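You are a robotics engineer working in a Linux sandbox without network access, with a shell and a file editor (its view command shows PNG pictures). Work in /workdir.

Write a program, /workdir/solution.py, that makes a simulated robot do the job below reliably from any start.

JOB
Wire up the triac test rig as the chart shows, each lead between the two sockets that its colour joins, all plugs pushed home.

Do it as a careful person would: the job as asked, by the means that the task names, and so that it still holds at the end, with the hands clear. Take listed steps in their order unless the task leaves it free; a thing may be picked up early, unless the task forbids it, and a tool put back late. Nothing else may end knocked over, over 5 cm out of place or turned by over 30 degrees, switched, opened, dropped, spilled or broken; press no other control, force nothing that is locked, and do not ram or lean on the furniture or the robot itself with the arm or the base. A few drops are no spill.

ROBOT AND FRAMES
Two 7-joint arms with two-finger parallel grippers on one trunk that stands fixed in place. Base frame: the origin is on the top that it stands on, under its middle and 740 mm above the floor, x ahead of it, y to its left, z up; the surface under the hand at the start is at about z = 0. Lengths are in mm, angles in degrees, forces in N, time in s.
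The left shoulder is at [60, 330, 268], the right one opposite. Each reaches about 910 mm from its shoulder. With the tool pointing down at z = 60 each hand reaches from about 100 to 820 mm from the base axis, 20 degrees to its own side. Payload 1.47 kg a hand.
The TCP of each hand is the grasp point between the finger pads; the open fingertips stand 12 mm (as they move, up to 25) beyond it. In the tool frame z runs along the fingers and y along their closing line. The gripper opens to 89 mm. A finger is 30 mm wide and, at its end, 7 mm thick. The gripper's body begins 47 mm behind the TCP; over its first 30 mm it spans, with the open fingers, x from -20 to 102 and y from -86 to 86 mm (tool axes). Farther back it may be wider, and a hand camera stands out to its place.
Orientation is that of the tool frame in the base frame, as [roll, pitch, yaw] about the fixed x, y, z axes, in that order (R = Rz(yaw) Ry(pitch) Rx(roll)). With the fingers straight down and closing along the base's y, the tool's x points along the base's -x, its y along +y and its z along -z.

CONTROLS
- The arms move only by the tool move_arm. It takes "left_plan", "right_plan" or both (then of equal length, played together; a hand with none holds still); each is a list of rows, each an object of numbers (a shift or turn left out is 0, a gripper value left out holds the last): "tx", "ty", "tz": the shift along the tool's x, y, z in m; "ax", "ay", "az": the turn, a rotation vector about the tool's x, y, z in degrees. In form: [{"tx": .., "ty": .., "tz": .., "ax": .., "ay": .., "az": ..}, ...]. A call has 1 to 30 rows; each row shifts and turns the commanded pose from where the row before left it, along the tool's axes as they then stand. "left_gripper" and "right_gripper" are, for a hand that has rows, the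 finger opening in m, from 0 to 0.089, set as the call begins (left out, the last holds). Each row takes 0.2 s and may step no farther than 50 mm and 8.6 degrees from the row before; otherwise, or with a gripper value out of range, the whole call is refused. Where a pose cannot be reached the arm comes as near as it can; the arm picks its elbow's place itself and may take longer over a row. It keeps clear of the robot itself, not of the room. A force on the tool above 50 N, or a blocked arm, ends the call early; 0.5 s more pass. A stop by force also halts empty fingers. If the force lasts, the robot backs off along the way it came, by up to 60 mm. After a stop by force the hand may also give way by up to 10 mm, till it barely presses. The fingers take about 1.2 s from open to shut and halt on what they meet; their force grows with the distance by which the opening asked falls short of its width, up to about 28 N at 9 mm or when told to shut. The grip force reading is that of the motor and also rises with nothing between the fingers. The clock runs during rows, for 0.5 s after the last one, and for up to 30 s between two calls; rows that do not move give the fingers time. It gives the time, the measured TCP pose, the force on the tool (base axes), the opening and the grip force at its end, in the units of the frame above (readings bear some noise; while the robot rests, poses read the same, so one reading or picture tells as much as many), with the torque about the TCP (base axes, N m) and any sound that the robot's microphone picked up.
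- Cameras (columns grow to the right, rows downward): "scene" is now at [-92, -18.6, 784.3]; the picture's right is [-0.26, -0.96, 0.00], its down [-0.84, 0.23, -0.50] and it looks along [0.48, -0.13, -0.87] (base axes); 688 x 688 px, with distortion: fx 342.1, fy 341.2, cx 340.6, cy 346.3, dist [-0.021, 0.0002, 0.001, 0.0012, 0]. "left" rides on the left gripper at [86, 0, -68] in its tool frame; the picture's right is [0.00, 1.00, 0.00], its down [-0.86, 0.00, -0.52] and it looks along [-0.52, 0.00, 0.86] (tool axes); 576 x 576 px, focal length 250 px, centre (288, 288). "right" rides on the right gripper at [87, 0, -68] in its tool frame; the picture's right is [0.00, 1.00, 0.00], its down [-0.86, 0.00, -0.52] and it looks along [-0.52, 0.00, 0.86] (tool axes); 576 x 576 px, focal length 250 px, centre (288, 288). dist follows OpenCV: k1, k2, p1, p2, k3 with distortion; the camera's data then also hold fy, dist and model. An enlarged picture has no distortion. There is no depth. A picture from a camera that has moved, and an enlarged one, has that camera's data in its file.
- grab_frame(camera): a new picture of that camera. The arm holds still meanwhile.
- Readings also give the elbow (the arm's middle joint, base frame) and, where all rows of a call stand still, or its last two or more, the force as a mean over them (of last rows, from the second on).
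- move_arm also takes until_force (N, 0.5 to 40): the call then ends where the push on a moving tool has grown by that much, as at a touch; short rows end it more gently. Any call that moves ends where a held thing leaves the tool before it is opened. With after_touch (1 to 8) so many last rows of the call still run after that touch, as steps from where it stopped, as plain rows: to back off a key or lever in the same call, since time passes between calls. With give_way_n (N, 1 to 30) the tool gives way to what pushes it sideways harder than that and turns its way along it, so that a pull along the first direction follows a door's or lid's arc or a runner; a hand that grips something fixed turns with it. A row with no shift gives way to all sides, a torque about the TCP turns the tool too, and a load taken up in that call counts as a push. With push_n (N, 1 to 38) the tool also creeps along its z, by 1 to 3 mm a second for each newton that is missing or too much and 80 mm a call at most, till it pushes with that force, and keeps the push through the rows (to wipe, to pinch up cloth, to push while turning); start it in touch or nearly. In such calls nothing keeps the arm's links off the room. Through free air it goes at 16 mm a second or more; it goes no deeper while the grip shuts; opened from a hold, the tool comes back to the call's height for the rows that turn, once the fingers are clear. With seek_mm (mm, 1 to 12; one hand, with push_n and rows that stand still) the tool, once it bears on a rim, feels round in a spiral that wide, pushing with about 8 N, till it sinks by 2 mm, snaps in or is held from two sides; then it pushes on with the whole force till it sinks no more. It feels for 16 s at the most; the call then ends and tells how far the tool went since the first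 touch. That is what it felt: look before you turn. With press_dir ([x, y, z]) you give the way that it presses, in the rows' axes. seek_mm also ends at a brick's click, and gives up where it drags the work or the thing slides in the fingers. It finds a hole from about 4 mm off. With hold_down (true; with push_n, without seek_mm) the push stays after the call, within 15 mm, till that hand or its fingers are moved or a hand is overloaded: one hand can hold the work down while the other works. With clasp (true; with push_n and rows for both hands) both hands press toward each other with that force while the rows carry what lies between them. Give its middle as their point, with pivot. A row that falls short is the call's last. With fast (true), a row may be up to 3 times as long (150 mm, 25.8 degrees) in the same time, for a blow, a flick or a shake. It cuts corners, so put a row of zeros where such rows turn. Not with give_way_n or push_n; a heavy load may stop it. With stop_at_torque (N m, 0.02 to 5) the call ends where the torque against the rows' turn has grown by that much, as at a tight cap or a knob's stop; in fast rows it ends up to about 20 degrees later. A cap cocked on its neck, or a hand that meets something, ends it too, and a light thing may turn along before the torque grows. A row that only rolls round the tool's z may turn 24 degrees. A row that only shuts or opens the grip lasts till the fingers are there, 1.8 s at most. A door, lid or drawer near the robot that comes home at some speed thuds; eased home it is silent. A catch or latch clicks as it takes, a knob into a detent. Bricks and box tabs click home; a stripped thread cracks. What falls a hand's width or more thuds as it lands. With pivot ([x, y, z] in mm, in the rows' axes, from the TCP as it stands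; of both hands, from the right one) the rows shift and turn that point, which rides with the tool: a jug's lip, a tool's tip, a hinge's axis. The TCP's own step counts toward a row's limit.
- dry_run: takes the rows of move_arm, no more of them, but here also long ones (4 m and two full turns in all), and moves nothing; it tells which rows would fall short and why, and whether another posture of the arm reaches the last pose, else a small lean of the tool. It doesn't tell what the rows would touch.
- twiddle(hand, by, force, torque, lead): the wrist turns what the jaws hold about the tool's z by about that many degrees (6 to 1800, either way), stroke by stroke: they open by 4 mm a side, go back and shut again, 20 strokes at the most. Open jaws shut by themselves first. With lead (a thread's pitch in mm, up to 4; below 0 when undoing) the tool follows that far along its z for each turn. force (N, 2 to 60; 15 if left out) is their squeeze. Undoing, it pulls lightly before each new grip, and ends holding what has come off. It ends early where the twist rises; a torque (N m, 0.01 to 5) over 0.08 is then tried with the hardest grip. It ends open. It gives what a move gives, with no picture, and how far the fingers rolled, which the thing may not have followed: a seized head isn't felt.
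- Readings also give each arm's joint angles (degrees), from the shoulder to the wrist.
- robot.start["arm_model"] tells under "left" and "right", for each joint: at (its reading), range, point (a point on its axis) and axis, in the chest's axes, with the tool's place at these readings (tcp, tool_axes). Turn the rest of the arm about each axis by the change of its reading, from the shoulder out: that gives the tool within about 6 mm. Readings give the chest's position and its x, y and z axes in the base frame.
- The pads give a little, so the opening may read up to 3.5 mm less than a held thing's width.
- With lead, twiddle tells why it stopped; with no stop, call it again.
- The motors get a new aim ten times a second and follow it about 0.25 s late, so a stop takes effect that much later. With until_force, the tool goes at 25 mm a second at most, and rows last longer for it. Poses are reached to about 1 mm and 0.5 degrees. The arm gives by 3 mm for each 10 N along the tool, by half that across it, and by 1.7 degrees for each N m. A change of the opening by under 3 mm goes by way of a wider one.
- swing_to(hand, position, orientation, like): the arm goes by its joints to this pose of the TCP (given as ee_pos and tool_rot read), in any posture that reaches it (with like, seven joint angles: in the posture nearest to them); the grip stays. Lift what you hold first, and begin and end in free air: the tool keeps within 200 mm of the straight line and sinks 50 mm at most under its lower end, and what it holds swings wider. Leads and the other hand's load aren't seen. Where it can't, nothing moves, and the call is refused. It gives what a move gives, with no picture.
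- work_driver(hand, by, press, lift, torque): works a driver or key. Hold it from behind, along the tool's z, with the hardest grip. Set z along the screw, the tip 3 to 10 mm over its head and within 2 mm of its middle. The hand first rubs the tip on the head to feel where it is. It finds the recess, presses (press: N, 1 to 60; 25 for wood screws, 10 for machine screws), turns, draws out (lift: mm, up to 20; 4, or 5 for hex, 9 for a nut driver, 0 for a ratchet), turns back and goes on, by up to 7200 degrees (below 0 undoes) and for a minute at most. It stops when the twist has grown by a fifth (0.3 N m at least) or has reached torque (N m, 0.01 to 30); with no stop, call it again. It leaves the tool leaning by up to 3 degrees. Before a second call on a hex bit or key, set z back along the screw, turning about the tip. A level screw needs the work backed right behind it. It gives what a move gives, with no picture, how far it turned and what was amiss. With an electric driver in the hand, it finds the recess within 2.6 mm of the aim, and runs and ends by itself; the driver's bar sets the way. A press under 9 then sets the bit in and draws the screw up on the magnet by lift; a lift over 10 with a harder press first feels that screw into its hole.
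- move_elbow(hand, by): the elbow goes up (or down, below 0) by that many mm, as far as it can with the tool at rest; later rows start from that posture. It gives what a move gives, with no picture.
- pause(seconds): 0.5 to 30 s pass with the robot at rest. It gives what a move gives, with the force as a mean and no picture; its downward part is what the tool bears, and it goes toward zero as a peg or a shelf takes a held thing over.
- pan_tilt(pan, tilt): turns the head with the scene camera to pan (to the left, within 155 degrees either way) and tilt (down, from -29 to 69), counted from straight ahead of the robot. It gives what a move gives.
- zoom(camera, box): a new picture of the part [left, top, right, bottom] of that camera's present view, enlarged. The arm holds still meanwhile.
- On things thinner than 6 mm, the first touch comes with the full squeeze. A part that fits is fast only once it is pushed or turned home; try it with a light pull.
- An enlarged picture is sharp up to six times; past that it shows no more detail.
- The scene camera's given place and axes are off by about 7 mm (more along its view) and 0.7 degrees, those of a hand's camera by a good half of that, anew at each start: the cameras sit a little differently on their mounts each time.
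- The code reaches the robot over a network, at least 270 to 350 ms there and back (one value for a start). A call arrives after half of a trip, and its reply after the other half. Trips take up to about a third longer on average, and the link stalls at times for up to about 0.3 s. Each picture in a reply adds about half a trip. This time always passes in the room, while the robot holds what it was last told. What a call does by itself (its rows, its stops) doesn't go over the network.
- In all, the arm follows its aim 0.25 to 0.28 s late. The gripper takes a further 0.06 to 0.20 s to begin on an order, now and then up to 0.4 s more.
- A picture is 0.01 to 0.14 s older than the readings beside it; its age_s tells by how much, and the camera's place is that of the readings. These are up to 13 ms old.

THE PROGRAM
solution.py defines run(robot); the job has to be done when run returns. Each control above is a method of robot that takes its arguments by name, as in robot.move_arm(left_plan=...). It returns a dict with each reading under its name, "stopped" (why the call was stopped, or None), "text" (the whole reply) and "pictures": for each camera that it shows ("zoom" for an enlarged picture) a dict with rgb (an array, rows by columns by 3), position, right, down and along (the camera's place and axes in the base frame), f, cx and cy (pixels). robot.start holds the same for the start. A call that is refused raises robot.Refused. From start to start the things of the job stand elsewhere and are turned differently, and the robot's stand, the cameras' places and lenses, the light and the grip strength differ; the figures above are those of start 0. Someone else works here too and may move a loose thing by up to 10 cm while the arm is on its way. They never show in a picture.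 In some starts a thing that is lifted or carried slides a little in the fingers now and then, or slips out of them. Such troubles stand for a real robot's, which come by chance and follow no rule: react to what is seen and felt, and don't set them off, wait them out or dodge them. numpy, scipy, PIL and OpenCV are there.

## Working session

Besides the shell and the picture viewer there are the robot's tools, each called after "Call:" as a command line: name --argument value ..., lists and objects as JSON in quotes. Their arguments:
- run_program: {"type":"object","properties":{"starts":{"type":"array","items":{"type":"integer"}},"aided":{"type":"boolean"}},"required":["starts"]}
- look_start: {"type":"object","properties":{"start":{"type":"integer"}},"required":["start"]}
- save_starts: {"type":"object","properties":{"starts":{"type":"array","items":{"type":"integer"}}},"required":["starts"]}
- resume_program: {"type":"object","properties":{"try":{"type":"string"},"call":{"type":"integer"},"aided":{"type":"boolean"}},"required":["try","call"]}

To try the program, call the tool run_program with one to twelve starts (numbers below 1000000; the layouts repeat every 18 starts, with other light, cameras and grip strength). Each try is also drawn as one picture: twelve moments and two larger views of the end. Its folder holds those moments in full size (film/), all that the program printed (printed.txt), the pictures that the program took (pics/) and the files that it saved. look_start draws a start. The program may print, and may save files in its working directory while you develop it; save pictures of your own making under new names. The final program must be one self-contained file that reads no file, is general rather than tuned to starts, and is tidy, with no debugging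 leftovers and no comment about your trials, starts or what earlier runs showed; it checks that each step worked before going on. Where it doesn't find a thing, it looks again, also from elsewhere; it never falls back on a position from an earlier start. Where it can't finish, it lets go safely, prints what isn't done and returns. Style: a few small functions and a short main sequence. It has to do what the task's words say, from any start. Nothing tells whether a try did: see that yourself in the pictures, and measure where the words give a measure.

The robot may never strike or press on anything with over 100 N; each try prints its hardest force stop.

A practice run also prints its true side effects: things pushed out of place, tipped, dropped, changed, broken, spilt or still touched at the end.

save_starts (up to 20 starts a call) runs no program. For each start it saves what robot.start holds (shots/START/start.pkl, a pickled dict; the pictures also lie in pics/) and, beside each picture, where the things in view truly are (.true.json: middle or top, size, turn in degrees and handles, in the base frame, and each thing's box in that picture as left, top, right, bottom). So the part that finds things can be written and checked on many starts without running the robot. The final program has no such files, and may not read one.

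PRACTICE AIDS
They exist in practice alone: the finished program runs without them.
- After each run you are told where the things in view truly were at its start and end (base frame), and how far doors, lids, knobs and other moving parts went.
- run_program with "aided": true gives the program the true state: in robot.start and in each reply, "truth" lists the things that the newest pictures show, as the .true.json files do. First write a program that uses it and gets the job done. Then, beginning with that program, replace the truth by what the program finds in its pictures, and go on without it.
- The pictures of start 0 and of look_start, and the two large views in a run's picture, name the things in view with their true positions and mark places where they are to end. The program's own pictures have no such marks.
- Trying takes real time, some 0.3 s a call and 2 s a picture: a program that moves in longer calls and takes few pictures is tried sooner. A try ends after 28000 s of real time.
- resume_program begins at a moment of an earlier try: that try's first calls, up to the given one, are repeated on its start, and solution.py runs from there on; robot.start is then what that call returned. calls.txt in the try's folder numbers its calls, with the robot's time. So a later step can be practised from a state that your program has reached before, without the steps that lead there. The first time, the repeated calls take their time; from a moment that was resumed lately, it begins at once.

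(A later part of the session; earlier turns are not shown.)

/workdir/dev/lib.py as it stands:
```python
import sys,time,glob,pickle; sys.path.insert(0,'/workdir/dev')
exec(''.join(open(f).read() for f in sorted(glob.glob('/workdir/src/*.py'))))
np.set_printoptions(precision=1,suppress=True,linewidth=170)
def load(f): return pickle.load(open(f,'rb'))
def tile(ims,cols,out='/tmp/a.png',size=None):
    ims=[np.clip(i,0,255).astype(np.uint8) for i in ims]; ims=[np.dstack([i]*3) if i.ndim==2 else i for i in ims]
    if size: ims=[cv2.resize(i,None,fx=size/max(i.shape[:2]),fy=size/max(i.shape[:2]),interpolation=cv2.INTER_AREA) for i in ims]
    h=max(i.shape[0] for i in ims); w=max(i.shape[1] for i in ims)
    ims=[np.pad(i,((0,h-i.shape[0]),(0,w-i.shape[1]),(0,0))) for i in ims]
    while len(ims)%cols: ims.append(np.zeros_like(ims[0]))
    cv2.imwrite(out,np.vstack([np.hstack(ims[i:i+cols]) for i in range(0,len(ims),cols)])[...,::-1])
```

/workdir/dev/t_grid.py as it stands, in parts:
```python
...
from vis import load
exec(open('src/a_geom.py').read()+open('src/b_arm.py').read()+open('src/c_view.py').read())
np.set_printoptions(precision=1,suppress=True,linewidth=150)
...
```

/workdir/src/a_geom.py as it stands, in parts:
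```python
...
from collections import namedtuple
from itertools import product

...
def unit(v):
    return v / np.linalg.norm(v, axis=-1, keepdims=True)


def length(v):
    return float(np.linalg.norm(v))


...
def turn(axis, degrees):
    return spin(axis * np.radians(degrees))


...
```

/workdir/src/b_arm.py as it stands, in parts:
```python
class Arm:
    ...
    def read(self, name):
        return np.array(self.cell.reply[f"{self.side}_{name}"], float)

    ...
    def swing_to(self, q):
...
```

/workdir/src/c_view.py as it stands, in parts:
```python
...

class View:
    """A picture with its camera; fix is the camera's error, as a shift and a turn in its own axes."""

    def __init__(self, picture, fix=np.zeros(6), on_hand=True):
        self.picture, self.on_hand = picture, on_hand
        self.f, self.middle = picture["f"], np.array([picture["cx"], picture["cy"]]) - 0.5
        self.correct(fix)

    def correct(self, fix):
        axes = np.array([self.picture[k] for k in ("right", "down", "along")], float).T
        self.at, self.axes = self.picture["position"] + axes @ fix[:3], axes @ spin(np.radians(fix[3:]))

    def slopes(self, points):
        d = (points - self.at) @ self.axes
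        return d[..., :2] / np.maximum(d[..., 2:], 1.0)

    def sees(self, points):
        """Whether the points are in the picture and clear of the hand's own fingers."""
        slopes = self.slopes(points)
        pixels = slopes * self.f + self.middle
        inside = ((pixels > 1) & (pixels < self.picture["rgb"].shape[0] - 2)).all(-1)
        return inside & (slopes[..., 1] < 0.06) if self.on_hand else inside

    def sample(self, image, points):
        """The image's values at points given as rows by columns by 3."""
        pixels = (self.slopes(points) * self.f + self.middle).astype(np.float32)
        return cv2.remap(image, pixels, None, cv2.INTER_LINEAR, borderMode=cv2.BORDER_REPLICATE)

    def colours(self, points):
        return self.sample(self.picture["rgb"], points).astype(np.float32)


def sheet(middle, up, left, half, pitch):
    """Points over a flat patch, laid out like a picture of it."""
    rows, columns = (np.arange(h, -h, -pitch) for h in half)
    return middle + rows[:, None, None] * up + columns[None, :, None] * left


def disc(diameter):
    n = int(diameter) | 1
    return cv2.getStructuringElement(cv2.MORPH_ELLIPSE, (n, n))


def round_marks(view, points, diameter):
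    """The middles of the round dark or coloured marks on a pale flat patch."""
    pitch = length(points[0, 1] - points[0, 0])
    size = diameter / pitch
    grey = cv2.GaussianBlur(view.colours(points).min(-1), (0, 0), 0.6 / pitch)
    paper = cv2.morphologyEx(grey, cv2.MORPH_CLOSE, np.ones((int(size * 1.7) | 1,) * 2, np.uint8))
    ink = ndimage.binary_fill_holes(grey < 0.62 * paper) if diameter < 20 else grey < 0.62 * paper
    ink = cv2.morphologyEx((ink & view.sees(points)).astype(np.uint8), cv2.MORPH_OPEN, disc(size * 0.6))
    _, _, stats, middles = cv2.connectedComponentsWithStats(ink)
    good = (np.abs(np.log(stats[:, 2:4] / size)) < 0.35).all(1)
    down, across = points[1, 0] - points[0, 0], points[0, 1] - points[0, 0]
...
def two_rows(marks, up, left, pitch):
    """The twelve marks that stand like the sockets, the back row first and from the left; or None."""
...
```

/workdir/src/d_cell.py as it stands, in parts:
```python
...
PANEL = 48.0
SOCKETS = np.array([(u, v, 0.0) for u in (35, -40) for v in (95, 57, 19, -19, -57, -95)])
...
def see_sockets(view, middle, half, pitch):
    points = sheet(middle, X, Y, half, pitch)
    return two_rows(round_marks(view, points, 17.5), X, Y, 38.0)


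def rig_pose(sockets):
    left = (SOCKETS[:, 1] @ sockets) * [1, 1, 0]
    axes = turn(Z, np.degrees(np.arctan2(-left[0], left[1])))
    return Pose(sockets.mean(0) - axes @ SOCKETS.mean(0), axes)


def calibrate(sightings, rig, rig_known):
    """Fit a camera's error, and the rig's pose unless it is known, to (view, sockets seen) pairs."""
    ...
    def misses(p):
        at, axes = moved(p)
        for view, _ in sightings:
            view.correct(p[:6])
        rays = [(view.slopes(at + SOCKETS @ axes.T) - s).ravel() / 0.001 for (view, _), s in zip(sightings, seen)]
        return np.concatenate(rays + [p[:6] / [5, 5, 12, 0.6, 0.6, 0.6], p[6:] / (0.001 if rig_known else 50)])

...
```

Call:
run_program --starts '[9,10,11,12,13,14,15,16,17]' --aided true

```text
start 9: the program ran to its end; ended at 53 s after 34 calls; force stops 0; side effects: none; picture: runs/013_start9/film.png
truly, at the start (base frame, mm): black lead middle [293.0, 120.0, 3.0]; black plug middle [198.0, 152.0, 6.0], turned -98.0 degrees; black plug middle [193.0, 114.0, 6.0], turned -98.0 degrees; blue lead middle [195.0, -17.0, 3.0]; blue plug middle [97.0, -35.0, 6.0], turned -69.0 degrees; blue plug middle [111.0, -70.0, 6.0], turned -69.0 degrees; green lead middle [376.0, -12.0, 3.0]; green plug middle [277.0, -5.0, 6.0], turned -83.0 degrees; green plug middle [281.0, -42.0, 6.0], turned -83.0 degrees; red lead middle [255.0, -385.0, 7.0]; red plug middle [175.0, -328.0, 6.0], turned -116.0 degrees; red plug middle [158.0, -362.0, 6.0], turned -116.0 degrees; yellow lead middle [335.0, -414.0, 3.0]; yellow plug middle [235.0, -414.0, 6.0], turned -79.0 degrees; yellow plug middle [243.0, -451.0, 6.0], turned -79.0 degrees; purple lead middle [196.0, -492.0, 3.0]
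truly, at the end (base frame, mm): black lead middle [293.0, 120.0, 3.0]; black plug middle [198.0, 152.0, 6.0], turned -98.0 degrees; black plug middle [193.0, 114.0, 6.0], turned -98.0 degrees; blue lead middle [195.0, -17.0, 3.0]; blue plug middle [97.0, -35.0, 6.0], turned -69.0 degrees; blue plug middle [111.0, -70.0, 6.0], turned -69.0 degrees; green lead middle [376.0, -12.0, 3.0]; green plug middle [277.0, -5.0, 6.0], turned -83.0 degrees; green plug middle [281.0, -42.0, 6.0], turned -83.0 degrees; red lead middle [255.0, -385.0, 7.0]; red plug middle [175.0, -328.0, 6.0], turned -116.0 degrees; red plug middle [158.0, -362.0, 6.0], turned -116.0 degrees; yellow lead middle [335.0, -414.0, 3.0]; yellow plug middle [235.0, -414.0, 6.0], turned -79.0 degrees; yellow plug middle [243.0, -451.0, 6.0], turned -79.0 degrees; purple lead middle [196.0, -492.0, 3.0]
wall -586.0
rig [ 349.7 -190.7   48. ]
3 [-1.  -1.4 -5.5 -0.7  0.5 -0.1] [ 363.2 -187.3   48. ] 0.3139240644794734
[ 2.2 -2.5 -1.3 -0.4 -0.2 -0.1] 0.29019123689607007

start 10: the program ran to its end; ended at 54 s after 34 calls; force stops 0; side effects: none; picture: runs/013_start10/film.png
truly, at the start (base frame, mm): black lead middle [391.0, 208.0, 3.0]; black plug middle [314.0, 270.0, 6.0], turned -120.0 degrees; black plug middle [295.0, 237.0, 6.0], turned -120.0 degrees; blue lead middle [511.0, 141.0, 3.0]; blue plug middle [421.0, 162.0, 6.0], turned -107.0 degrees; blue plug middle [410.0, 126.0, 6.0], turned -107.0 degrees; green lead middle [348.0, 108.0, 3.0]; green plug middle [247.0, 121.0, 6.0], turned -75.0 degrees; green plug middle [257.0, 85.0, 6.0], turned -75.0 degrees; red lead middle [442.0, -258.0, 3.0]; red plug middle [343.0, -269.0, 6.0], turned -72.0 degrees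; red plug middle [355.0, -305.0, 6.0], turned -72.0 degrees; yellow lead middle [296.0, -360.0, 3.0]; yellow plug middle [228.0, -289.0, 6.0], turned -129.0 degrees; yellow plug middle [204.0, -319.0, 6.0], turned -129.0 degrees; purple lead middle [432.0, -460.0, 3.0]
truly, at the end (base frame, mm): black lead middle [391.0, 208.0, 3.0]; black plug middle [314.0, 270.0, 6.0], turned -120.0 degrees; black plug middle [295.0, 237.0, 6.0], turned -120.0 degrees; blue lead middle [511.0, 141.0, 3.0]; blue plug middle [421.0, 162.0, 6.0], turned -107.0 degrees; blue plug middle [410.0, 126.0, 6.0], turned -107.0 degrees; green lead middle [348.0, 108.0, 3.0]; green plug middle [247.0, 121.0, 6.0], turned -75.0 degrees; green plug middle [257.0, 85.0, 6.0], turned -75.0 degrees; red lead middle [442.0, -258.0, 3.0]; red plug middle [343.0, -269.0, 6.0], turned -72.0 degrees; red plug middle [355.0, -305.0, 6.0], turned -72.0 degrees; yellow lead middle [296.0, -360.0, 3.0]; yellow plug middle [228.0, -289.0, 6.0], turned -129.0 degrees; yellow plug middle [204.0, -319.0, 6.0], turned -129.0 degrees; purple lead middle [432.0, -460.0, 3.0]
wall -486.0
rig [335.3 -95.5  48. ]
3 [ 2.7  4.8  1.8  0.7  0.2 -0. ] [342.8 -94.1  48. ] 0.22161773681218
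[ 2.5 -3.4 -7.6  0.2  0.3 -0.4] 0.25497633243011436

start 11: the program ran to its end; ended at 58 s after 34 calls; force stops 0; side effects: none; picture: runs/013_start11/film.png
truly, at the start (base frame, mm): black lead middle [243.0, 96.0, 3.0]; black plug middle [145.0, 112.0, 6.0], turned -88.0 degrees; black plug middle [146.0, 74.0, 6.0], turned -88.0 degrees; blue lead middle [388.0, 144.0, 3.0]; blue plug middle [293.0, 171.0, 6.0], turned -95.0 degrees; blue plug middle [289.0, 133.0, 6.0], turned -95.0 degrees; green lead middle [269.0, 43.0, 3.0]; green plug middle [181.0, 19.0, 6.0], turned -78.0 degrees; green plug middle [188.0, -18.0, 6.0], turned -78.0 degrees; red lead middle [251.0, -252.0, 3.0]; red plug middle [176.0, -183.0, 6.0], turned -110.0 degrees; red plug middle [164.0, -219.0, 6.0], turned -110.0 degrees; yellow lead middle [288.0, -349.0, 4.0]; yellow plug middle [208.0, -289.0, 6.0], turned -114.0 degrees; yellow plug middle [191.0, -325.0, 6.0], turned -117.0 degrees; purple lead middle [313.0, -354.0, 4.0]
truly, at the end (base frame, mm): black lead middle [243.0, 96.0, 3.0]; black plug middle [145.0, 112.0, 6.0], turned -88.0 degrees; black plug middle [146.0, 74.0, 6.0], turned -88.0 degrees; blue lead middle [388.0, 144.0, 3.0]; blue plug middle [293.0, 171.0, 6.0], turned -95.0 degrees; blue plug middle [289.0, 133.0, 6.0], turned -95.0 degrees; green lead middle [269.0, 43.0, 3.0]; green plug middle [181.0, 19.0, 6.0], turned -78.0 degrees; green plug middle [188.0, -18.0, 6.0], turned -78.0 degrees; red lead middle [251.0, -252.0, 3.0]; red plug middle [176.0, -183.0, 6.0], turned -110.0 degrees; red plug middle [164.0, -219.0, 6.0], turned -110.0 degrees; yellow lead middle [288.0, -349.0, 4.0]; yellow plug middle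 [208.0, -289.0, 6.0], turned -114.0 degrees; yellow plug middle [191.0, -325.0, 6.0], turned -117.0 degrees; purple lead middle [313.0, -354.0, 4.0]
wall -486.0
rig [ 340.  -112.6   48. ]
3 [-3.1 -0.5 -0.   0.4 -0.3 -0.2] [ 343.  -106.7   48. ] 0.224894728662734
[ 1.2  4.3  3.1 -0.   0.2 -0.2] 0.26029159543027547

start 12: the program ran to its end; ended at 62 s after 34 calls; force stops 0; side effects: none; picture: runs/013_start12/film.png
truly, at the start (base frame, mm): black lead middle [308.0, 187.0, 3.0]; black plug middle [214.0, 220.0, 6.0], turned -99.0 degrees; black plug middle [209.0, 182.0, 6.0], turned -99.0 degrees; blue lead middle [236.0, 110.0, 4.0]; blue plug middle [137.0, 111.0, 6.0], turned -78.0 degrees; blue plug middle [145.0, 74.0, 6.0], turned -78.0 degrees; green lead middle [313.0, 96.0, 3.0]; green plug middle [214.0, 91.0, 6.0], turned -77.0 degrees; green plug middle [222.0, 54.0, 6.0], turned -77.0 degrees; red lead middle [373.0, -281.0, 3.0]; red plug middle [275.0, -264.0, 6.0], turned -89.0 degrees; red plug middle [276.0, -302.0, 6.0], turned -89.0 degrees; yellow lead middle [247.0, -315.0, 5.0]; yellow plug middle [154.0, -274.0, 6.0], turned -83.0 degrees; yellow plug middle [159.0, -311.0, 6.0], turned -83.0 degrees; purple lead middle [270.0, -356.0, 3.0]
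truly, at the end (base frame, mm): black lead middle [308.0, 187.0, 3.0]; black plug middle [214.0, 220.0, 6.0], turned -99.0 degrees; black plug middle [209.0, 182.0, 6.0], turned -99.0 degrees; blue lead middle [236.0, 110.0, 4.0]; blue plug middle [137.0, 111.0, 6.0], turned -78.0 degrees; blue plug middle [145.0, 74.0, 6.0], turned -78.0 degrees; green lead middle [313.0, 96.0, 3.0]; green plug middle [214.0, 91.0, 6.0], turned -77.0 degrees; green plug middle [222.0, 54.0, 6.0], turned -77.0 degrees; red lead middle [373.0, -281.0, 3.0]; red plug middle [275.0, -264.0, 6.0], turned -89.0 degrees; red plug middle [276.0, -302.0, 6.0], turned -89.0 degrees; yellow lead middle [247.0, -315.0, 5.0]; yellow plug middle [154.0, -274.0, 6.0], turned -83.0 degrees; yellow plug middle [159.0, -311.0, 6.0], turned -83.0 degrees; purple lead middle [270.0, -356.0, 3.0]
wall -474.0
rig [312.1 -98.3  48. ]
3 [-2.9  3.   0.3  0.1 -0.  -0.1] [ 327.4 -102.    48. ] 0.26131217572608595
[-3.   2.7  0.2 -0.3 -0.7 -0.3] 0.25762007000232695

start 13: the program ran to its end; ended at 52 s after 34 calls; force stops 0; side effects: none; picture: runs/013_start13/film.png
truly, at the start (base frame, mm): black lead middle [461.0, 194.0, 3.0]; black plug middle [373.0, 239.0, 6.0], turned -107.0 degrees; black plug middle [362.0, 203.0, 6.0], turned -107.0 degrees; blue lead middle [392.0, 157.0, 3.0]; blue plug middle [292.0, 171.0, 6.0], turned -74.0 degrees; blue plug middle [302.0, 134.0, 6.0], turned -74.0 degrees; green lead middle [287.0, 47.0, 3.0]; green plug middle [191.0, 62.0, 6.0], turned -92.0 degrees; green plug middle [189.0, 24.0, 6.0], turned -92.0 degrees; red lead middle [261.0, -223.0, 3.0]; red plug middle [162.0, -208.0, 6.0], turned -64.0 degrees; red plug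 middle [179.0, -243.0, 6.0], turned -64.0 degrees; yellow lead middle [324.0, -293.0, 3.0]; yellow plug middle [225.0, -305.0, 6.0], turned -72.0 degrees; yellow plug middle [237.0, -341.0, 6.0], turned -72.0 degrees; purple lead middle [450.0, -455.0, 3.0]
truly, at the end (base frame, mm): black lead middle [461.0, 194.0, 3.0]; black plug middle [373.0, 239.0, 6.0], turned -107.0 degrees; black plug middle [362.0, 203.0, 6.0], turned -107.0 degrees; blue lead middle [392.0, 157.0, 3.0]; blue plug middle [292.0, 171.0, 6.0], turned -74.0 degrees; blue plug middle [302.0, 134.0, 6.0], turned -74.0 degrees; green lead middle [287.0, 47.0, 3.0]; green plug middle [191.0, 62.0, 6.0], turned -92.0 degrees; green plug middle [189.0, 24.0, 6.0], turned -92.0 degrees; red lead middle [261.0, -223.0, 3.0]; red plug middle [162.0, -208.0, 6.0], turned -64.0 degrees; red plug middle [179.0, -243.0, 6.0], turned -64.0 degrees; yellow lead middle [324.0, -293.0, 3.0]; yellow plug middle [225.0, -305.0, 6.0], turned -72.0 degrees; yellow plug middle [237.0, -341.0, 6.0], turned -72.0 degrees; purple lead middle [450.0, -455.0, 3.0]
wall -482.0
rig [356.3 -95.1  48. ]
3 [ 1.3  1.9 -1.2 -0.2  0.2 -0.1] [353.7 -90.1  48. ] 0.26948589720767885
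[ 0.2 -0.4 -3.6  0.3 -0.1 -0.1] 0.24969381835899335

start 14: the program ran to its end; ended at 53 s after 34 calls; force stops 0; side effects: none; picture: runs/013_start14/film.png
truly, at the start (base frame, mm): black lead middle [284.0, 173.0, 3.0]; black plug middle [196.0, 221.0, 6.0], turned -108.0 degrees; black plug middle [185.0, 185.0, 6.0], turned -108.0 degrees; blue lead middle [225.0, 101.0, 3.0]; blue plug middle [139.0, 58.0, 6.0], turned -60.0 degrees; blue plug middle [158.0, 25.0, 6.0], turned -60.0 degrees; green lead middle [358.0, 74.0, 3.0]; green plug middle [261.0, 93.0, 6.0], turned -90.0 degrees; green plug middle [261.0, 55.0, 6.0], turned -90.0 degrees; red lead middle [434.0, -298.0, 3.0]; red plug middle [343.0, -258.0, 6.0], turned -103.0 degrees; red plug middle [335.0, -295.0, 6.0], turned -103.0 degrees; yellow lead middle [298.0, -356.0, 3.0]; yellow plug middle [200.0, -339.0, 6.0], turned -89.0 degrees; yellow plug middle [200.0, -377.0, 6.0], turned -89.0 degrees; purple lead middle [309.0, -447.0, 3.0]
truly, at the end (base frame, mm): black lead middle [284.0, 173.0, 3.0]; black plug middle [196.0, 221.0, 6.0], turned -108.0 degrees; black plug middle [185.0, 185.0, 6.0], turned -108.0 degrees; blue lead middle [225.0, 101.0, 3.0]; blue plug middle [139.0, 58.0, 6.0], turned -60.0 degrees; blue plug middle [158.0, 25.0, 6.0], turned -60.0 degrees; green lead middle [358.0, 74.0, 3.0]; green plug middle [261.0, 93.0, 6.0], turned -90.0 degrees; green plug middle [261.0, 55.0, 6.0], turned -90.0 degrees; red lead middle [434.0, -298.0, 3.0]; red plug middle [343.0, -258.0, 6.0], turned -103.0 degrees; red plug middle [335.0, -295.0, 6.0], turned -103.0 degrees; yellow lead middle [298.0, -356.0, 3.0]; yellow plug middle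 [200.0, -339.0, 6.0], turned -89.0 degrees; yellow plug middle [200.0, -377.0, 6.0], turned -89.0 degrees; purple lead middle [309.0, -447.0, 3.0]
wall -486.0
rig [418.5 -91.1  48. ]
3 [-2.6  1.7  5.  -0.3 -0.3 -0.1] [403.7 -92.3  48. ] 0.2519754679507745
[ 3.7  4.8  0.3  0.3 -0.4  0.3] 0.27309930334836025

start 15: the program ran to its end; ended at 56 s after 34 calls; force stops 0; side effects: none; picture: runs/013_start15/film.png
truly, at the start (base frame, mm): black lead middle [416.0, 56.0, 3.0]; black plug middle [322.0, 88.0, 6.0], turned -98.0 degrees; black plug middle [317.0, 50.0, 6.0], turned -98.0 degrees; blue lead middle [311.0, 32.0, 5.0]; blue plug middle [217.0, 58.0, 6.0], turned -97.0 degrees; blue plug middle [212.0, 20.0, 6.0], turned -97.0 degrees; green lead middle [350.0, -17.0, 3.0]; green plug middle [261.0, -62.0, 6.0], turned -52.0 degrees; green plug middle [285.0, -92.0, 6.0], turned -52.0 degrees; red lead middle [252.0, -317.0, 3.0]; red plug middle [163.0, -363.0, 6.0], turned -51.0 degrees; red plug middle [187.0, -393.0, 6.0], turned -51.0 degrees; yellow lead middle [230.0, -421.0, 3.0]; purple lead middle [219.0, -609.0, 3.0]; triac test rig middle [365.0, -259.0, 30.0], turned -94.0 degrees; wiring chart middle [600.0, -247.0, 133.0], turned -93.0 degrees
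truly, at the end (base frame, mm): black lead middle [416.0, 56.0, 3.0]; black plug middle [322.0, 88.0, 6.0], turned -98.0 degrees; black plug middle [317.0, 50.0, 6.0], turned -98.0 degrees; blue lead middle [311.0, 32.0, 5.0]; blue plug middle [217.0, 58.0, 6.0], turned -97.0 degrees; blue plug middle [212.0, 20.0, 6.0], turned -97.0 degrees; green lead middle [350.0, -17.0, 3.0]; green plug middle [261.0, -62.0, 6.0], turned -52.0 degrees; green plug middle [285.0, -92.0, 6.0], turned -52.0 degrees; red lead middle [252.0, -317.0, 3.0]; red plug middle [163.0, -363.0, 6.0], turned -51.0 degrees; red plug middle [187.0, -393.0, 6.0], turned -51.0 degrees; yellow lead middle [230.0, -421.0, 3.0]; yellow plug middle [143.0, -470.0, 6.0], turned -50.0 degrees; yellow plug middle [167.0, -499.0, 6.0], turned -50.0 degrees; purple lead middle [219.0, -609.0, 3.0]
wall -644.0
rig [ 354.6 -252.5   48. ]
3 [ 2.1 -1.6 -1.8  0.2  0.2 -0.1] [ 364.9 -259.6   48. ] 0.2587718359712198
[ 3.  -1.6  9.1 -0.3  0.5 -0.3] 0.22612651361163957

start 16: the program ran to its end; ended at 54 s after 34 calls; force stops 0; side effects: none; picture: runs/013_start16/film.png
truly, at the start (base frame, mm): black lead middle [295.0, 162.0, 3.0]; black plug middle [201.0, 192.0, 6.0], turned -98.0 degrees; black plug middle [194.0, 154.0, 6.0], turned -95.0 degrees; blue lead middle [368.0, 147.0, 4.0]; blue plug middle [270.0, 174.0, 6.0], turned -97.0 degrees; blue plug middle [273.0, 134.0, 6.0], turned -95.0 degrees; green lead middle [458.0, 73.0, 3.0]; green plug middle [362.0, 84.0, 6.0], turned -87.0 degrees; green plug middle [364.0, 47.0, 6.0], turned -87.0 degrees; red lead middle [312.0, -248.0, 3.0]; red plug middle [210.0, -249.0, 6.0], turned -71.0 degrees; red plug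 middle [223.0, -285.0, 6.0], turned -71.0 degrees; yellow lead middle [471.0, -311.0, 3.0]; yellow plug middle [371.0, -314.0, 6.0], turned -77.0 degrees; yellow plug middle [379.0, -351.0, 6.0], turned -77.0 degrees; purple lead middle [267.0, -394.0, 3.0]
truly, at the end (base frame, mm): black lead middle [295.0, 162.0, 3.0]; black plug middle [201.0, 192.0, 6.0], turned -98.0 degrees; black plug middle [194.0, 154.0, 6.0], turned -95.0 degrees; blue lead middle [368.0, 147.0, 4.0]; blue plug middle [270.0, 174.0, 6.0], turned -97.0 degrees; blue plug middle [273.0, 134.0, 6.0], turned -95.0 degrees; green lead middle [458.0, 73.0, 3.0]; green plug middle [362.0, 84.0, 6.0], turned -87.0 degrees; green plug middle [364.0, 47.0, 6.0], turned -87.0 degrees; red lead middle [312.0, -248.0, 3.0]; red plug middle [210.0, -249.0, 6.0], turned -71.0 degrees; red plug middle [223.0, -285.0, 6.0], turned -71.0 degrees; yellow lead middle [471.0, -311.0, 3.0]; yellow plug middle [371.0, -314.0, 6.0], turned -77.0 degrees; yellow plug middle [379.0, -351.0, 6.0], turned -77.0 degrees; purple lead middle [267.0, -394.0, 3.0]
wall -486.0
rig [386.2 -89.5  48. ]
3 [-0.3 -0.9  0.4 -0.4 -0.  -0.1] [ 386.1 -103.7   48. ] 0.2959619784037826
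[ 3.1  1.9  4.1  0.  -0.2 -0.6] 0.24973538731363673

start 17: the program ran to its end; ended at 53 s after 34 calls; force stops 0; side effects: none; picture: runs/013_start17/film.png
truly, at the start (base frame, mm): black lead middle [331.0, 288.0, 3.0]; black plug middle [233.0, 265.0, 6.0], turned -61.0 degrees; black plug middle [251.0, 232.0, 6.0], turned -61.0 degrees; blue lead middle [485.0, 103.0, 3.0]; blue plug middle [405.0, 162.0, 6.0], turned -115.0 degrees; blue plug middle [389.0, 127.0, 6.0], turned -115.0 degrees; green lead middle [354.0, 86.0, 3.0]; green plug middle [255.0, 98.0, 6.0], turned -84.0 degrees; green plug middle [259.0, 60.0, 6.0], turned -84.0 degrees; red lead middle [353.0, -253.0, 3.0]; red plug middle [254.0, -259.0, 6.0], turned -76.0 degrees; red plug middle [263.0, -296.0, 6.0], turned -76.0 degrees; yellow lead middle [281.0, -324.0, 3.0]; yellow plug middle [181.0, -307.0, 6.0], turned -85.0 degrees; yellow plug middle [184.0, -345.0, 6.0], turned -85.0 degrees; purple lead middle [398.0, -443.0, 3.0]
truly, at the end (base frame, mm): black lead middle [331.0, 288.0, 3.0]; black plug middle [233.0, 265.0, 6.0], turned -61.0 degrees; black plug middle [251.0, 232.0, 6.0], turned -61.0 degrees; blue lead middle [485.0, 103.0, 3.0]; blue plug middle [405.0, 162.0, 6.0], turned -115.0 degrees; blue plug middle [389.0, 127.0, 6.0], turned -115.0 degrees; green lead middle [354.0, 86.0, 3.0]; green plug middle [255.0, 98.0, 6.0], turned -84.0 degrees; green plug middle [259.0, 60.0, 6.0], turned -84.0 degrees; red lead middle [353.0, -253.0, 3.0]; red plug middle [254.0, -259.0, 6.0], turned -76.0 degrees; red plug middle [263.0, -296.0, 6.0], turned -76.0 degrees; yellow lead middle [281.0, -324.0, 3.0]; yellow plug middle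 [181.0, -307.0, 6.0], turned -85.0 degrees; yellow plug middle [184.0, -345.0, 6.0], turned -85.0 degrees; purple lead middle [398.0, -443.0, 3.0]
wall -486.0
rig [348.7 -93.3  48. ]
3 [ 1.8  4.1 -3.8 -0.2  0.  -0.1] [ 350.8 -103.5   48. ] 0.2535806545181766
[ 2.9  3.3 -6.7 -0.2  0.4 -0.2] 0.31140648111282565
```

```bash
cd /workdir; cat >> dev/lib.py <<'E'
def data(s): return load(f'/workdir/runs/{"012" if s<9 else "013"}_start{s}/data.pkl')
E
cat > dev/t_cal.py <<'E'
exec(open('/workdir/dev/lib.py').read())
np.set_printoptions(precision=2)
out={}
for s in range(18):
    D=data(s); hv=View(D['head'][0],on_hand=False)
    hs=see_sockets(hv,np.array([380.,-160,PANEL]),(220,320),1.0); rig=rig_pose(hs)
    S=[(v,see_sockets(v,rig.at,(110,150),.5)) for v in (View(D['cal%d'%k][0]) for k in range(3))]
    seen=[v.slopes(x) for v,x in S]
    def m(p):
        P=rig.at+p[6:9]+np.array([(u*p[11],v*p[12],0) for u,v,_ in SOCKETS])@(rig.axes@turn(Z,p[9])).T
        for v,_ in S: v.correct(p[:6])
        return np.concatenate([(v.slopes(P)*p[10]-x).ravel()*1000 for (v,_),x in zip(S,seen)]+[p[:6]*.01])
    f=least_squares(m,np.r_[np.zeros(10),1,1,1]); p=f.x
    print(s,p[:6],'dz %.2f f %.4f rows %.2f pitch %.2f rms %.2f'%(p[8],p[10],75*p[11],38*p[12],np.sqrt(np.mean(m(p)[:-6]**2))))
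E
python dev/t_cal.py
```

```text
0 [-0.14 -3.37 21.93  0.06 -1.36  3.27] dz -8.81 f 1.0017 rows 75.05 pitch 37.98 rms 0.45
1 [ 3.85  2.74 -9.31  0.07 -0.41  1.35] dz 4.53 f 1.0021 rows 74.83 pitch 37.89 rms 0.23
2 [ 0.44  0.62 -2.81 -0.08  0.12 -0.95] dz 2.68 f 1.0021 rows 74.96 pitch 37.95 rms 0.17
3 [-2.38 -0.18  8.98 -0.35 -0.6   0.26] dz -5.09 f 0.9996 rows 74.97 pitch 37.98 rms 0.22
4 [-0.81  1.3  -1.59 -0.24 -0.3  -0.46] dz 1.67 f 1.0016 rows 74.92 pitch 37.93 rms 0.18
5 [-2.36  0.38  4.59 -0.04  0.1  -0.13] dz -0.37 f 1.0014 rows 74.99 pitch 37.96 rms 0.20
6 [ 1.73 -2.77 -6.46  0.25 -0.15  0.54] dz 2.71 f 0.9987 rows 75.10 pitch 38.03 rms 0.19
7 [ 1.1   5.89  0.23 -0.1   0.74 -1.25] dz -3.38 f 0.9992 rows 75.12 pitch 38.04 rms 0.21
8 [-1.01  0.84 -0.24 -0.05  0.98 -1.58] dz 2.32 f 1.0002 rows 75.03 pitch 38.00 rms 0.20
9 [-1.72 -3.3   1.17 -0.49  1.04 -1.38] dz -6.85 f 1.0001 rows 75.00 pitch 37.97 rms 0.21
10 [ 2.39  3.88  5.31  0.78  0.33 -0.4 ] dz -3.55 f 0.9997 rows 75.03 pitch 38.00 rms 0.19
11 [-3.05 -0.32 -0.63  0.38 -0.1  -0.57] dz 0.56 f 1.0011 rows 74.98 pitch 37.97 rms 0.22
12 [-3.51  1.12  7.14  0.32  0.17 -0.61] dz -6.80 f 0.9970 rows 75.11 pitch 38.05 rms 0.22
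13 [ 0.84  0.75  3.43  0.01  0.52 -0.79] dz -5.02 f 0.9993 rows 75.19 pitch 38.08 rms 0.20
14 [-2.72  1.26  6.71 -0.24 -0.34 -0.04] dz -1.69 f 1.0008 rows 74.99 pitch 37.96 rms 0.22
15 [ 1.97 -1.96  0.05  0.31  0.36 -0.64] dz -1.92 f 0.9998 rows 75.09 pitch 38.02 rms 0.22
16 [-0.68 -2.1   5.03 -0.26  0.01 -0.19] dz -5.14 f 0.9995 rows 75.21 pitch 38.08 rms 0.23
17 [ 1.48  3.08 -0.36 -0.16  0.19 -0.58] dz -3.11 f 0.9990 rows 74.94 pitch 37.95 rms 0.21
```

```bash
cd /workdir; sed -i 's|ravel() / 0.001 for|ravel() / 0.0004 for|' src/d_cell.py; cat >> dev/lib.py <<'E'
def calibrated(s):
    D=data(s); hv=View(D['head'][0],on_hand=False)
    hs=see_sockets(hv,np.array([380.,-160,PANEL]),(220,320),1.0); rig=rig_pose(hs)
    S=[(v,see_sockets(v,rig.at,(110,150),.5)) for v in (View(D['cal%d'%k][0]) for k in range(3))]
    lf,rig,_=calibrate(S,rig,False)
    hf,_,_=calibrate([(hv,hs)],rig,True)
    v=View(D['calr'][0]); rf,_,_=calibrate([(v,see_sockets(v,rig.at,(110,150),.5))],rig,True)
    V={k:View(p,hf if k.startswith('head') else rf if k.startswith(('right','calr')) else lf,not k.startswith('head')) for k,(p,_) in D.items()}
    return D,V,rig,(lf,rf,hf)
E
cat > dev/t_chart.py <<'E'
exec(open('/workdir/dev/lib.py').read())
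ims=[]
for s in range(18):
    D,V,rig,fx=calibrated(s)
    up=turn(Y,30)@Z; P=sheet(np.array([590,-100.,117]),up,Y,(260,400),1.5)
    d=two_rows(round_marks(V['head'],P,24),up,Y,45)
    if s in(1,15): ims.append(V['head'].colours(P))
    if d is None: print(s,'none'); continue
    v2=V['left0']; v2.on_hand=False; m=round_marks(v2,P,24)
    h=V['head']; T=[]
    for k,x in enumerate(d):
        a=unit(x-h.at); best=None
        for y in m:
            b=unit(y-v2.at); t=np.linalg.lstsq(np.c_[a,-b],v2.at-h.at,rcond=None)[0]; e=length(h.at+a*t[0]-v2.at-b*t[1])
            if e<3 and length(h.at+a*t[0]-x)<50: T.append(np.r_[k,h.at+a*t[0]])
    T=np.array(T); 
    if len(T)>5:
        A=np.c_[np.ones(len(T)),T[:,0]//6,T[:,0]%6]; c=np.linalg.lstsq(A,T[:,1:],rcond=None)[0]
        print(s,len(T),c[0],c[1],c[2],'lean %.1f'%np.degrees(np.arctan2(np.hypot(*c[1][:2]),-c[1][2])),np.abs(A@c-T[:,1:]).max().round(1),fx[2])
tile(ims,2)
E
python dev/t_chart.py
```

```text
2 7 [583.3 109.2 164.5] [-41.6  -0.4 -76.9] [  0.6 -43.8  -0.3] lean 28.4 0.6 [ 5.  -3.  23.6  0.5 -0.3  0.4]
4 9 [659.6 -25.4 161.1] [-32.9  -2.5 -84.2] [ -4. -43.   3.] lean 21.4 42.0 [ 1.2 -6.6  0.9 -0.2  0.1 -0.6]
5 6 [623.2  57.5 163.5] [-43.2   1.3 -75. ] [ -1.3 -43.8   0.1] lean 29.9 0.5 [ -0.5  -1.3 -17.2  -0.3  -0.5   0. ]
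6 10 [642.4 -31.6 162.7] [-43.5   3.1 -74.7] [ -3.2 -43.7   0.1] lean 30.3 0.5 [ 1.5  2.6 -1.3 -0.4  0.4  0.5]
10 6 [594.   95.9 164.6] [-42.3  -3.9 -76.1] [  4.2 -43.8  -0.3] lean 29.2 0.4 [ 1.5 -4.1  6.   0.1 -0.3 -0.8]
11 6 [638.5 159.1 165.4] [-43.9   4.8 -73.9] [ -4.3 -43.3  -0.7] lean 30.8 1.1 [-1.5  0.6 -3.9  0.1 -0.3 -0.6]
12 6 [653.5  85.2 164. ] [-41.5   3.  -76.5] [ -3.3 -43.7   0.3] lean 28.5 1.8 [ 0.1 -4.5  6.7  0.6 -0.1 -0.3]
16 6 [611.   50.6 162.3] [-42.5  -8.3 -75.5] [  8.1 -43.2   0.1] lean 29.9 0.5 [ 3.5  0.2  4.7  0.2  0.7 -0.2]
17 6 [659.2 133.4 164.1] [-43.7  10.6 -73.4] [-10.2 -42.5  -0.5] lean 31.5 0.7 [ 1.1 -1.1  7.4  0.2  0.6  0.4]
```

View /tmp/a.png

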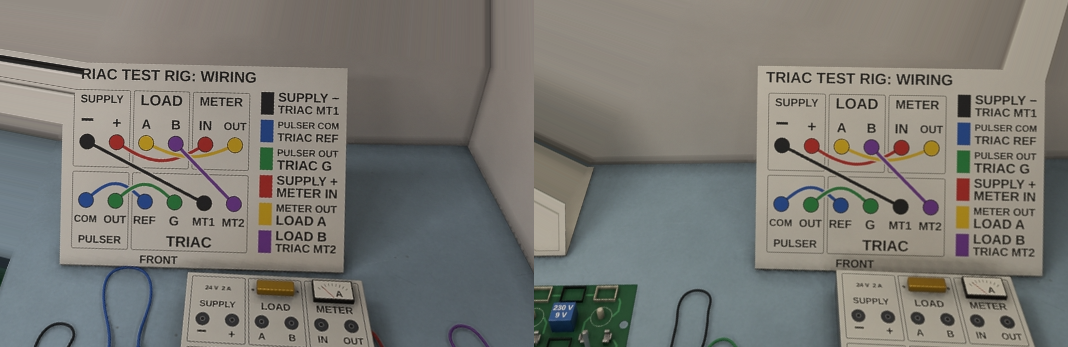

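```bash
cd /workdir; cat >> dev/lib.py <<'E'
def true_plugs(s):
    import json
    T={}
    D=data(s); lists=[r.get('truth',[]) for _,r in D.values()]+[json.load(open(f'/workdir/shots/{s}/pics/000_{c}.true.json'))['things'] for c in('scene','left','right')]
    for l in lists:
        for t in l:
            if t['name'].endswith(' plug'):
                a=np.radians(t['yaw']+270); T[tuple(np.round(np.array(t['centre'])[:2]/6))]=(t['name'].split()[0],np.array(t['centre']),np.array([np.cos(a),np.sin(a),0]),t['tilt'])
    return list(T.values())
E
cat > dev/t_col.py <<'E'
exec(open('/workdir/dev/lib.py').read())
np.set_printoptions(precision=2)
S={}
im=np.full((700,1400,3),255,np.uint8); COL=dict(black=(20,20,20),blue=(20,80,220),green=(30,160,30),red=(220,30,30),yellow=(230,200,0),purple=(150,40,180),table=(0,200,200),panel=(200,150,150))
for s in range(18):
    D,V,rig,fx=calibrated(s)
    for cal,names in(('cal0',('leftz0','leftz1')),('calr',('rightz0','rightz1')),('head',('head',))):
        w=np.median(V[cal].colours(sheet(rig.at,X,Y,(60,100),4)).reshape(-1,3),0)
        S.setdefault('white',[]).append(w)
        for n in names:
            v=V[n]
            for c,at,d,_ in true_plugs(s):
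                P=sheet(at-d*4+6*Z,d,np.cross(Z,d),(10,3),2)
                if not v.sees(P).all() or (n=='head' and at[1]<-200): continue
                S.setdefault(c,[]).append(np.log(np.median(v.colours(P).reshape(-1,3),0)/w))
                P=sheet(at+d*45-6*Z,d,np.cross(Z,d),(10,10),2)
                if v.sees(P).all(): S.setdefault('table',[]).append(np.log(np.median(v.colours(P).reshape(-1,3),0)/w))
for c,a in S.items():
    a=np.array(a)
    if c=='white': print(c,np.percentile(a,[0,50,100],axis=0).round().tolist()); continue
    f=np.c_[a[:,0]-a[:,1],a[:,2]-a[:,1],a.max(1)]
    print(c,len(a),np.exp(np.median(a,0)),'r/g,b/g,max',np.percentile(f,[3,50,97],axis=0).T.round(2).tolist())
    for x in f:
        cv2.circle(im,(int(300+x[0]*200),int(300-x[1]*200)),2,COL[c],-1); cv2.circle(im,(int(1050+(x[1]-x[0])*150),int(150-x[2]*250)),2,COL[c],-1)
tile([im],1)
E
python dev/t_col.py
```

```text
white [[118.0, 119.0, 107.0], [144.0, 144.0, 131.0], [190.0, 188.0, 181.0]]
black 107 [0.33 0.33 0.36] r/g,b/g,max [[-0.04, -0.02, 0.01], [0.04, 0.07, 0.09], [-1.43, -1.03, -0.68]]
table 408 [0.68 0.79 0.91] r/g,b/g,max [[-0.17, -0.15, -0.14], [0.12, 0.14, 0.2], [-0.35, -0.1, 0.08]]
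blue 100 [0.32 0.5  0.94] r/g,b/g,max [[-0.62, -0.45, -0.32], [0.55, 0.64, 0.7], [-0.27, -0.06, 0.11]]
green 103 [0.3  0.68 0.41] r/g,b/g,max [[-0.99, -0.82, -0.63], [-0.59, -0.51, -0.4], [-0.54, -0.38, -0.27]]
red 63 [0.93 0.35 0.36] r/g,b/g,max [[0.83, 0.96, 1.1], [-0.03, 0.01, 0.04], [-0.2, -0.08, 0.01]]
yellow 72 [1.05 0.86 0.25] r/g,b/g,max [[0.18, 0.21, 0.22], [-1.42, -1.24, -0.97], [-0.07, 0.05, 0.14]]
purple 4 [0.59 0.35 0.81] r/g,b/g,max [[0.52, 0.54, 0.55], [0.83, 0.86, 0.88], [-0.25, -0.21, -0.16]]
```

View /tmp/a.png

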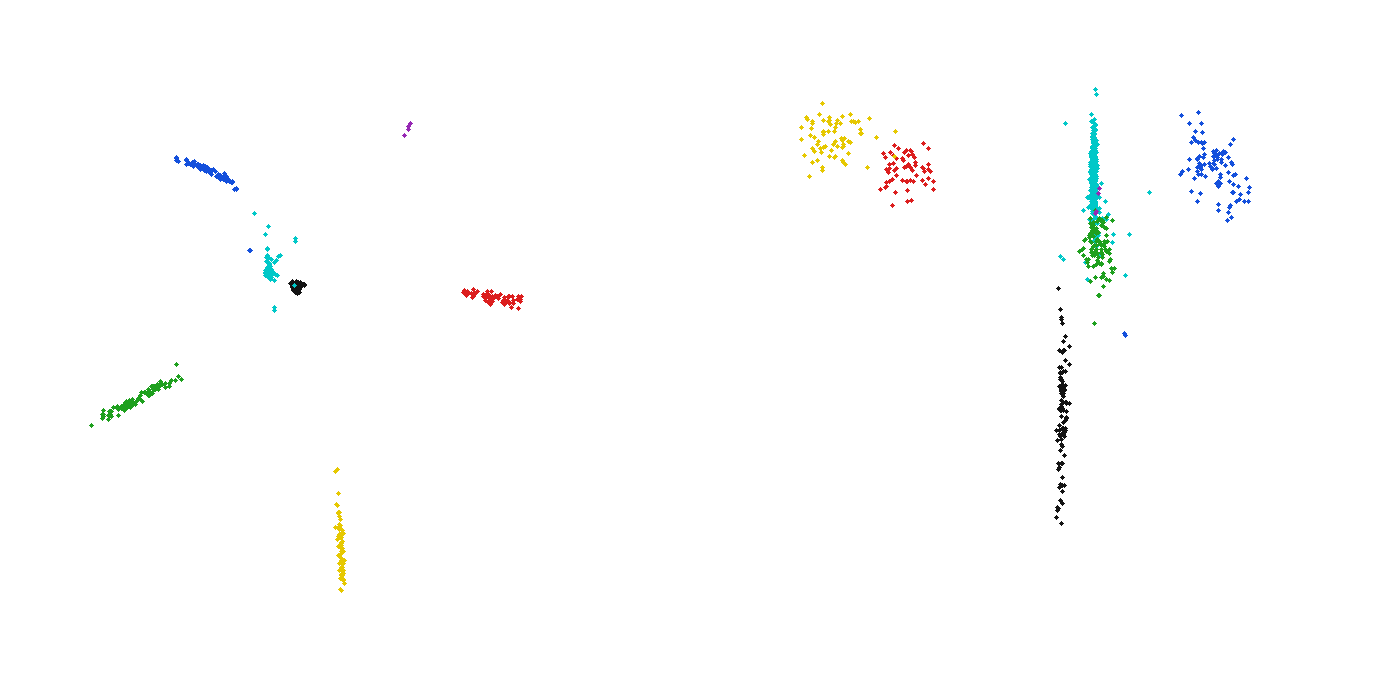

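```bash
cd /workdir; python - <<'E'
s=open('src/c_view.py').read()
s=s.replace('''    """A picture with its camera; fix is the camera's error, as a shift and a turn in its own axes."""

    def __init__(self, picture, fix=np.zeros(6), on_hand=True):
        self.picture, self.on_hand = picture, on_hand
''','''    """A picture with its camera; fix is the camera's error, as a shift and a turn in its own axes."""

    def __init__(self, picture, fix=np.zeros(6), on_hand=True, white=1.0):
        self.picture, self.on_hand, self.white = picture, on_hand, white
''')
s=s.replace('''.astype(np.float32)


def sheet''','''.astype(np.float32)

    @cached_property
    def likeness(self):
        """How much each pixel looks like each lead's colour and like the table, from 0 to 1."""
        rgb = cv2.GaussianBlur(self.picture["rgb"].astype(np.float32), (0, 0), 0.9) / self.white + 0.01
        hue = np.log(rgb[..., ::2] / rgb[..., 1:2])
        maps = {"table": ramp(np.linalg.norm(hue - TABLE_HUE, axis=-1), 0.14, 0.07)}
        tint = hue - TABLE_HUE / 2
        strength = np.linalg.norm(tint, axis=-1)
        for colour, pure in HUES.items():
            pure = pure - TABLE_HUE / 2
            along = tint @ unit(pure)
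            maps[colour] = ramp(along / length(pure), 0.25, 0.65) * ramp(along / (strength + 1e-6), 0.82, 0.92)
        bright = rgb.max(-1)
        around = cv2.morphologyEx(bright, cv2.MORPH_CLOSE, np.ones((int(40 * self.f / self.at[2]) | 1,) * 2, np.uint8))
        maps["black"] = ramp(bright / around, 0.75, 0.55) * ramp(np.linalg.norm(hue - BLACK_HUE, axis=-1), 0.24, 0.12)
        return {name: image.astype(np.float32) for name, image in maps.items()}

    def like(self, name, points):
        return self.sample(self.likeness[name], points) * self.sees(points)


def ramp(value, zero, one):
    return np.clip((value - zero) / (one - zero), 0, 1)


def sheet''')
s=s.replace('''class View:''','''# Hues are log(red / green) and log(blue / green), with the rig's panel taken as white.
HUES = {"red": (0.96, 0.01), "yellow": (0.21, -1.24), "green": (-0.82, -0.51), "blue": (-0.45, 0.64),
        "purple": (0.54, 0.86)}
BLACK_HUE, TABLE_HUE = np.array([-0.02, 0.06]), np.array([-0.15, 0.15])
COLOURS = [*HUES, "black"]


class View:''')
open('src/c_view.py','w').write(s)
s=open('src/a_geom.py').read()
s=s.replace('from itertools','from functools import cached_property\nfrom itertools')
open('src/a_geom.py','w').write(s)
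s=open('dev/lib.py').read()
s=s.replace("    return D,V,rig,(lf,rf,hf)","""    W={c:np.median(V[c].colours(sheet(rig.at,X,Y,(60,100),4)),(0,1)) for c in('cal0','calr','head')}
    for k,v in V.items(): v.white=W['head' if k.startswith('head') else 'calr' if k.startswith(('right','calr')) else 'cal0']
    return D,V,rig,(lf,rf,hf)""")
open('dev/lib.py','w').write(s)
E
cat > dev/t_like.py <<'E'
exec(open('/workdir/dev/lib.py').read())
COL=dict(black=(0,0,0),blue=(20,80,255),green=(30,200,30),red=(255,30,30),yellow=(255,220,0),purple=(190,40,220),table=(200,255,255))
def paint(v):
    im=np.full(v.picture['rgb'].shape,128.)
    for c in['table']+COLOURS: m=v.likeness[c][...,None]; im=im*(1-m)+m*np.array(COL[c])
    return im
if __name__=='__main__':
  ims=[]
  for s,n in((3,'leftz0'),(4,'leftz1'),(12,'rightz1'),(8,'left0')):
    D,V,rig,fx=calibrated(s); ims+=[V[n].picture['rgb'],paint(V[n])]
  tile(ims,4,size=480)
E
python dev/t_like.py
```

```text
(no output)
```

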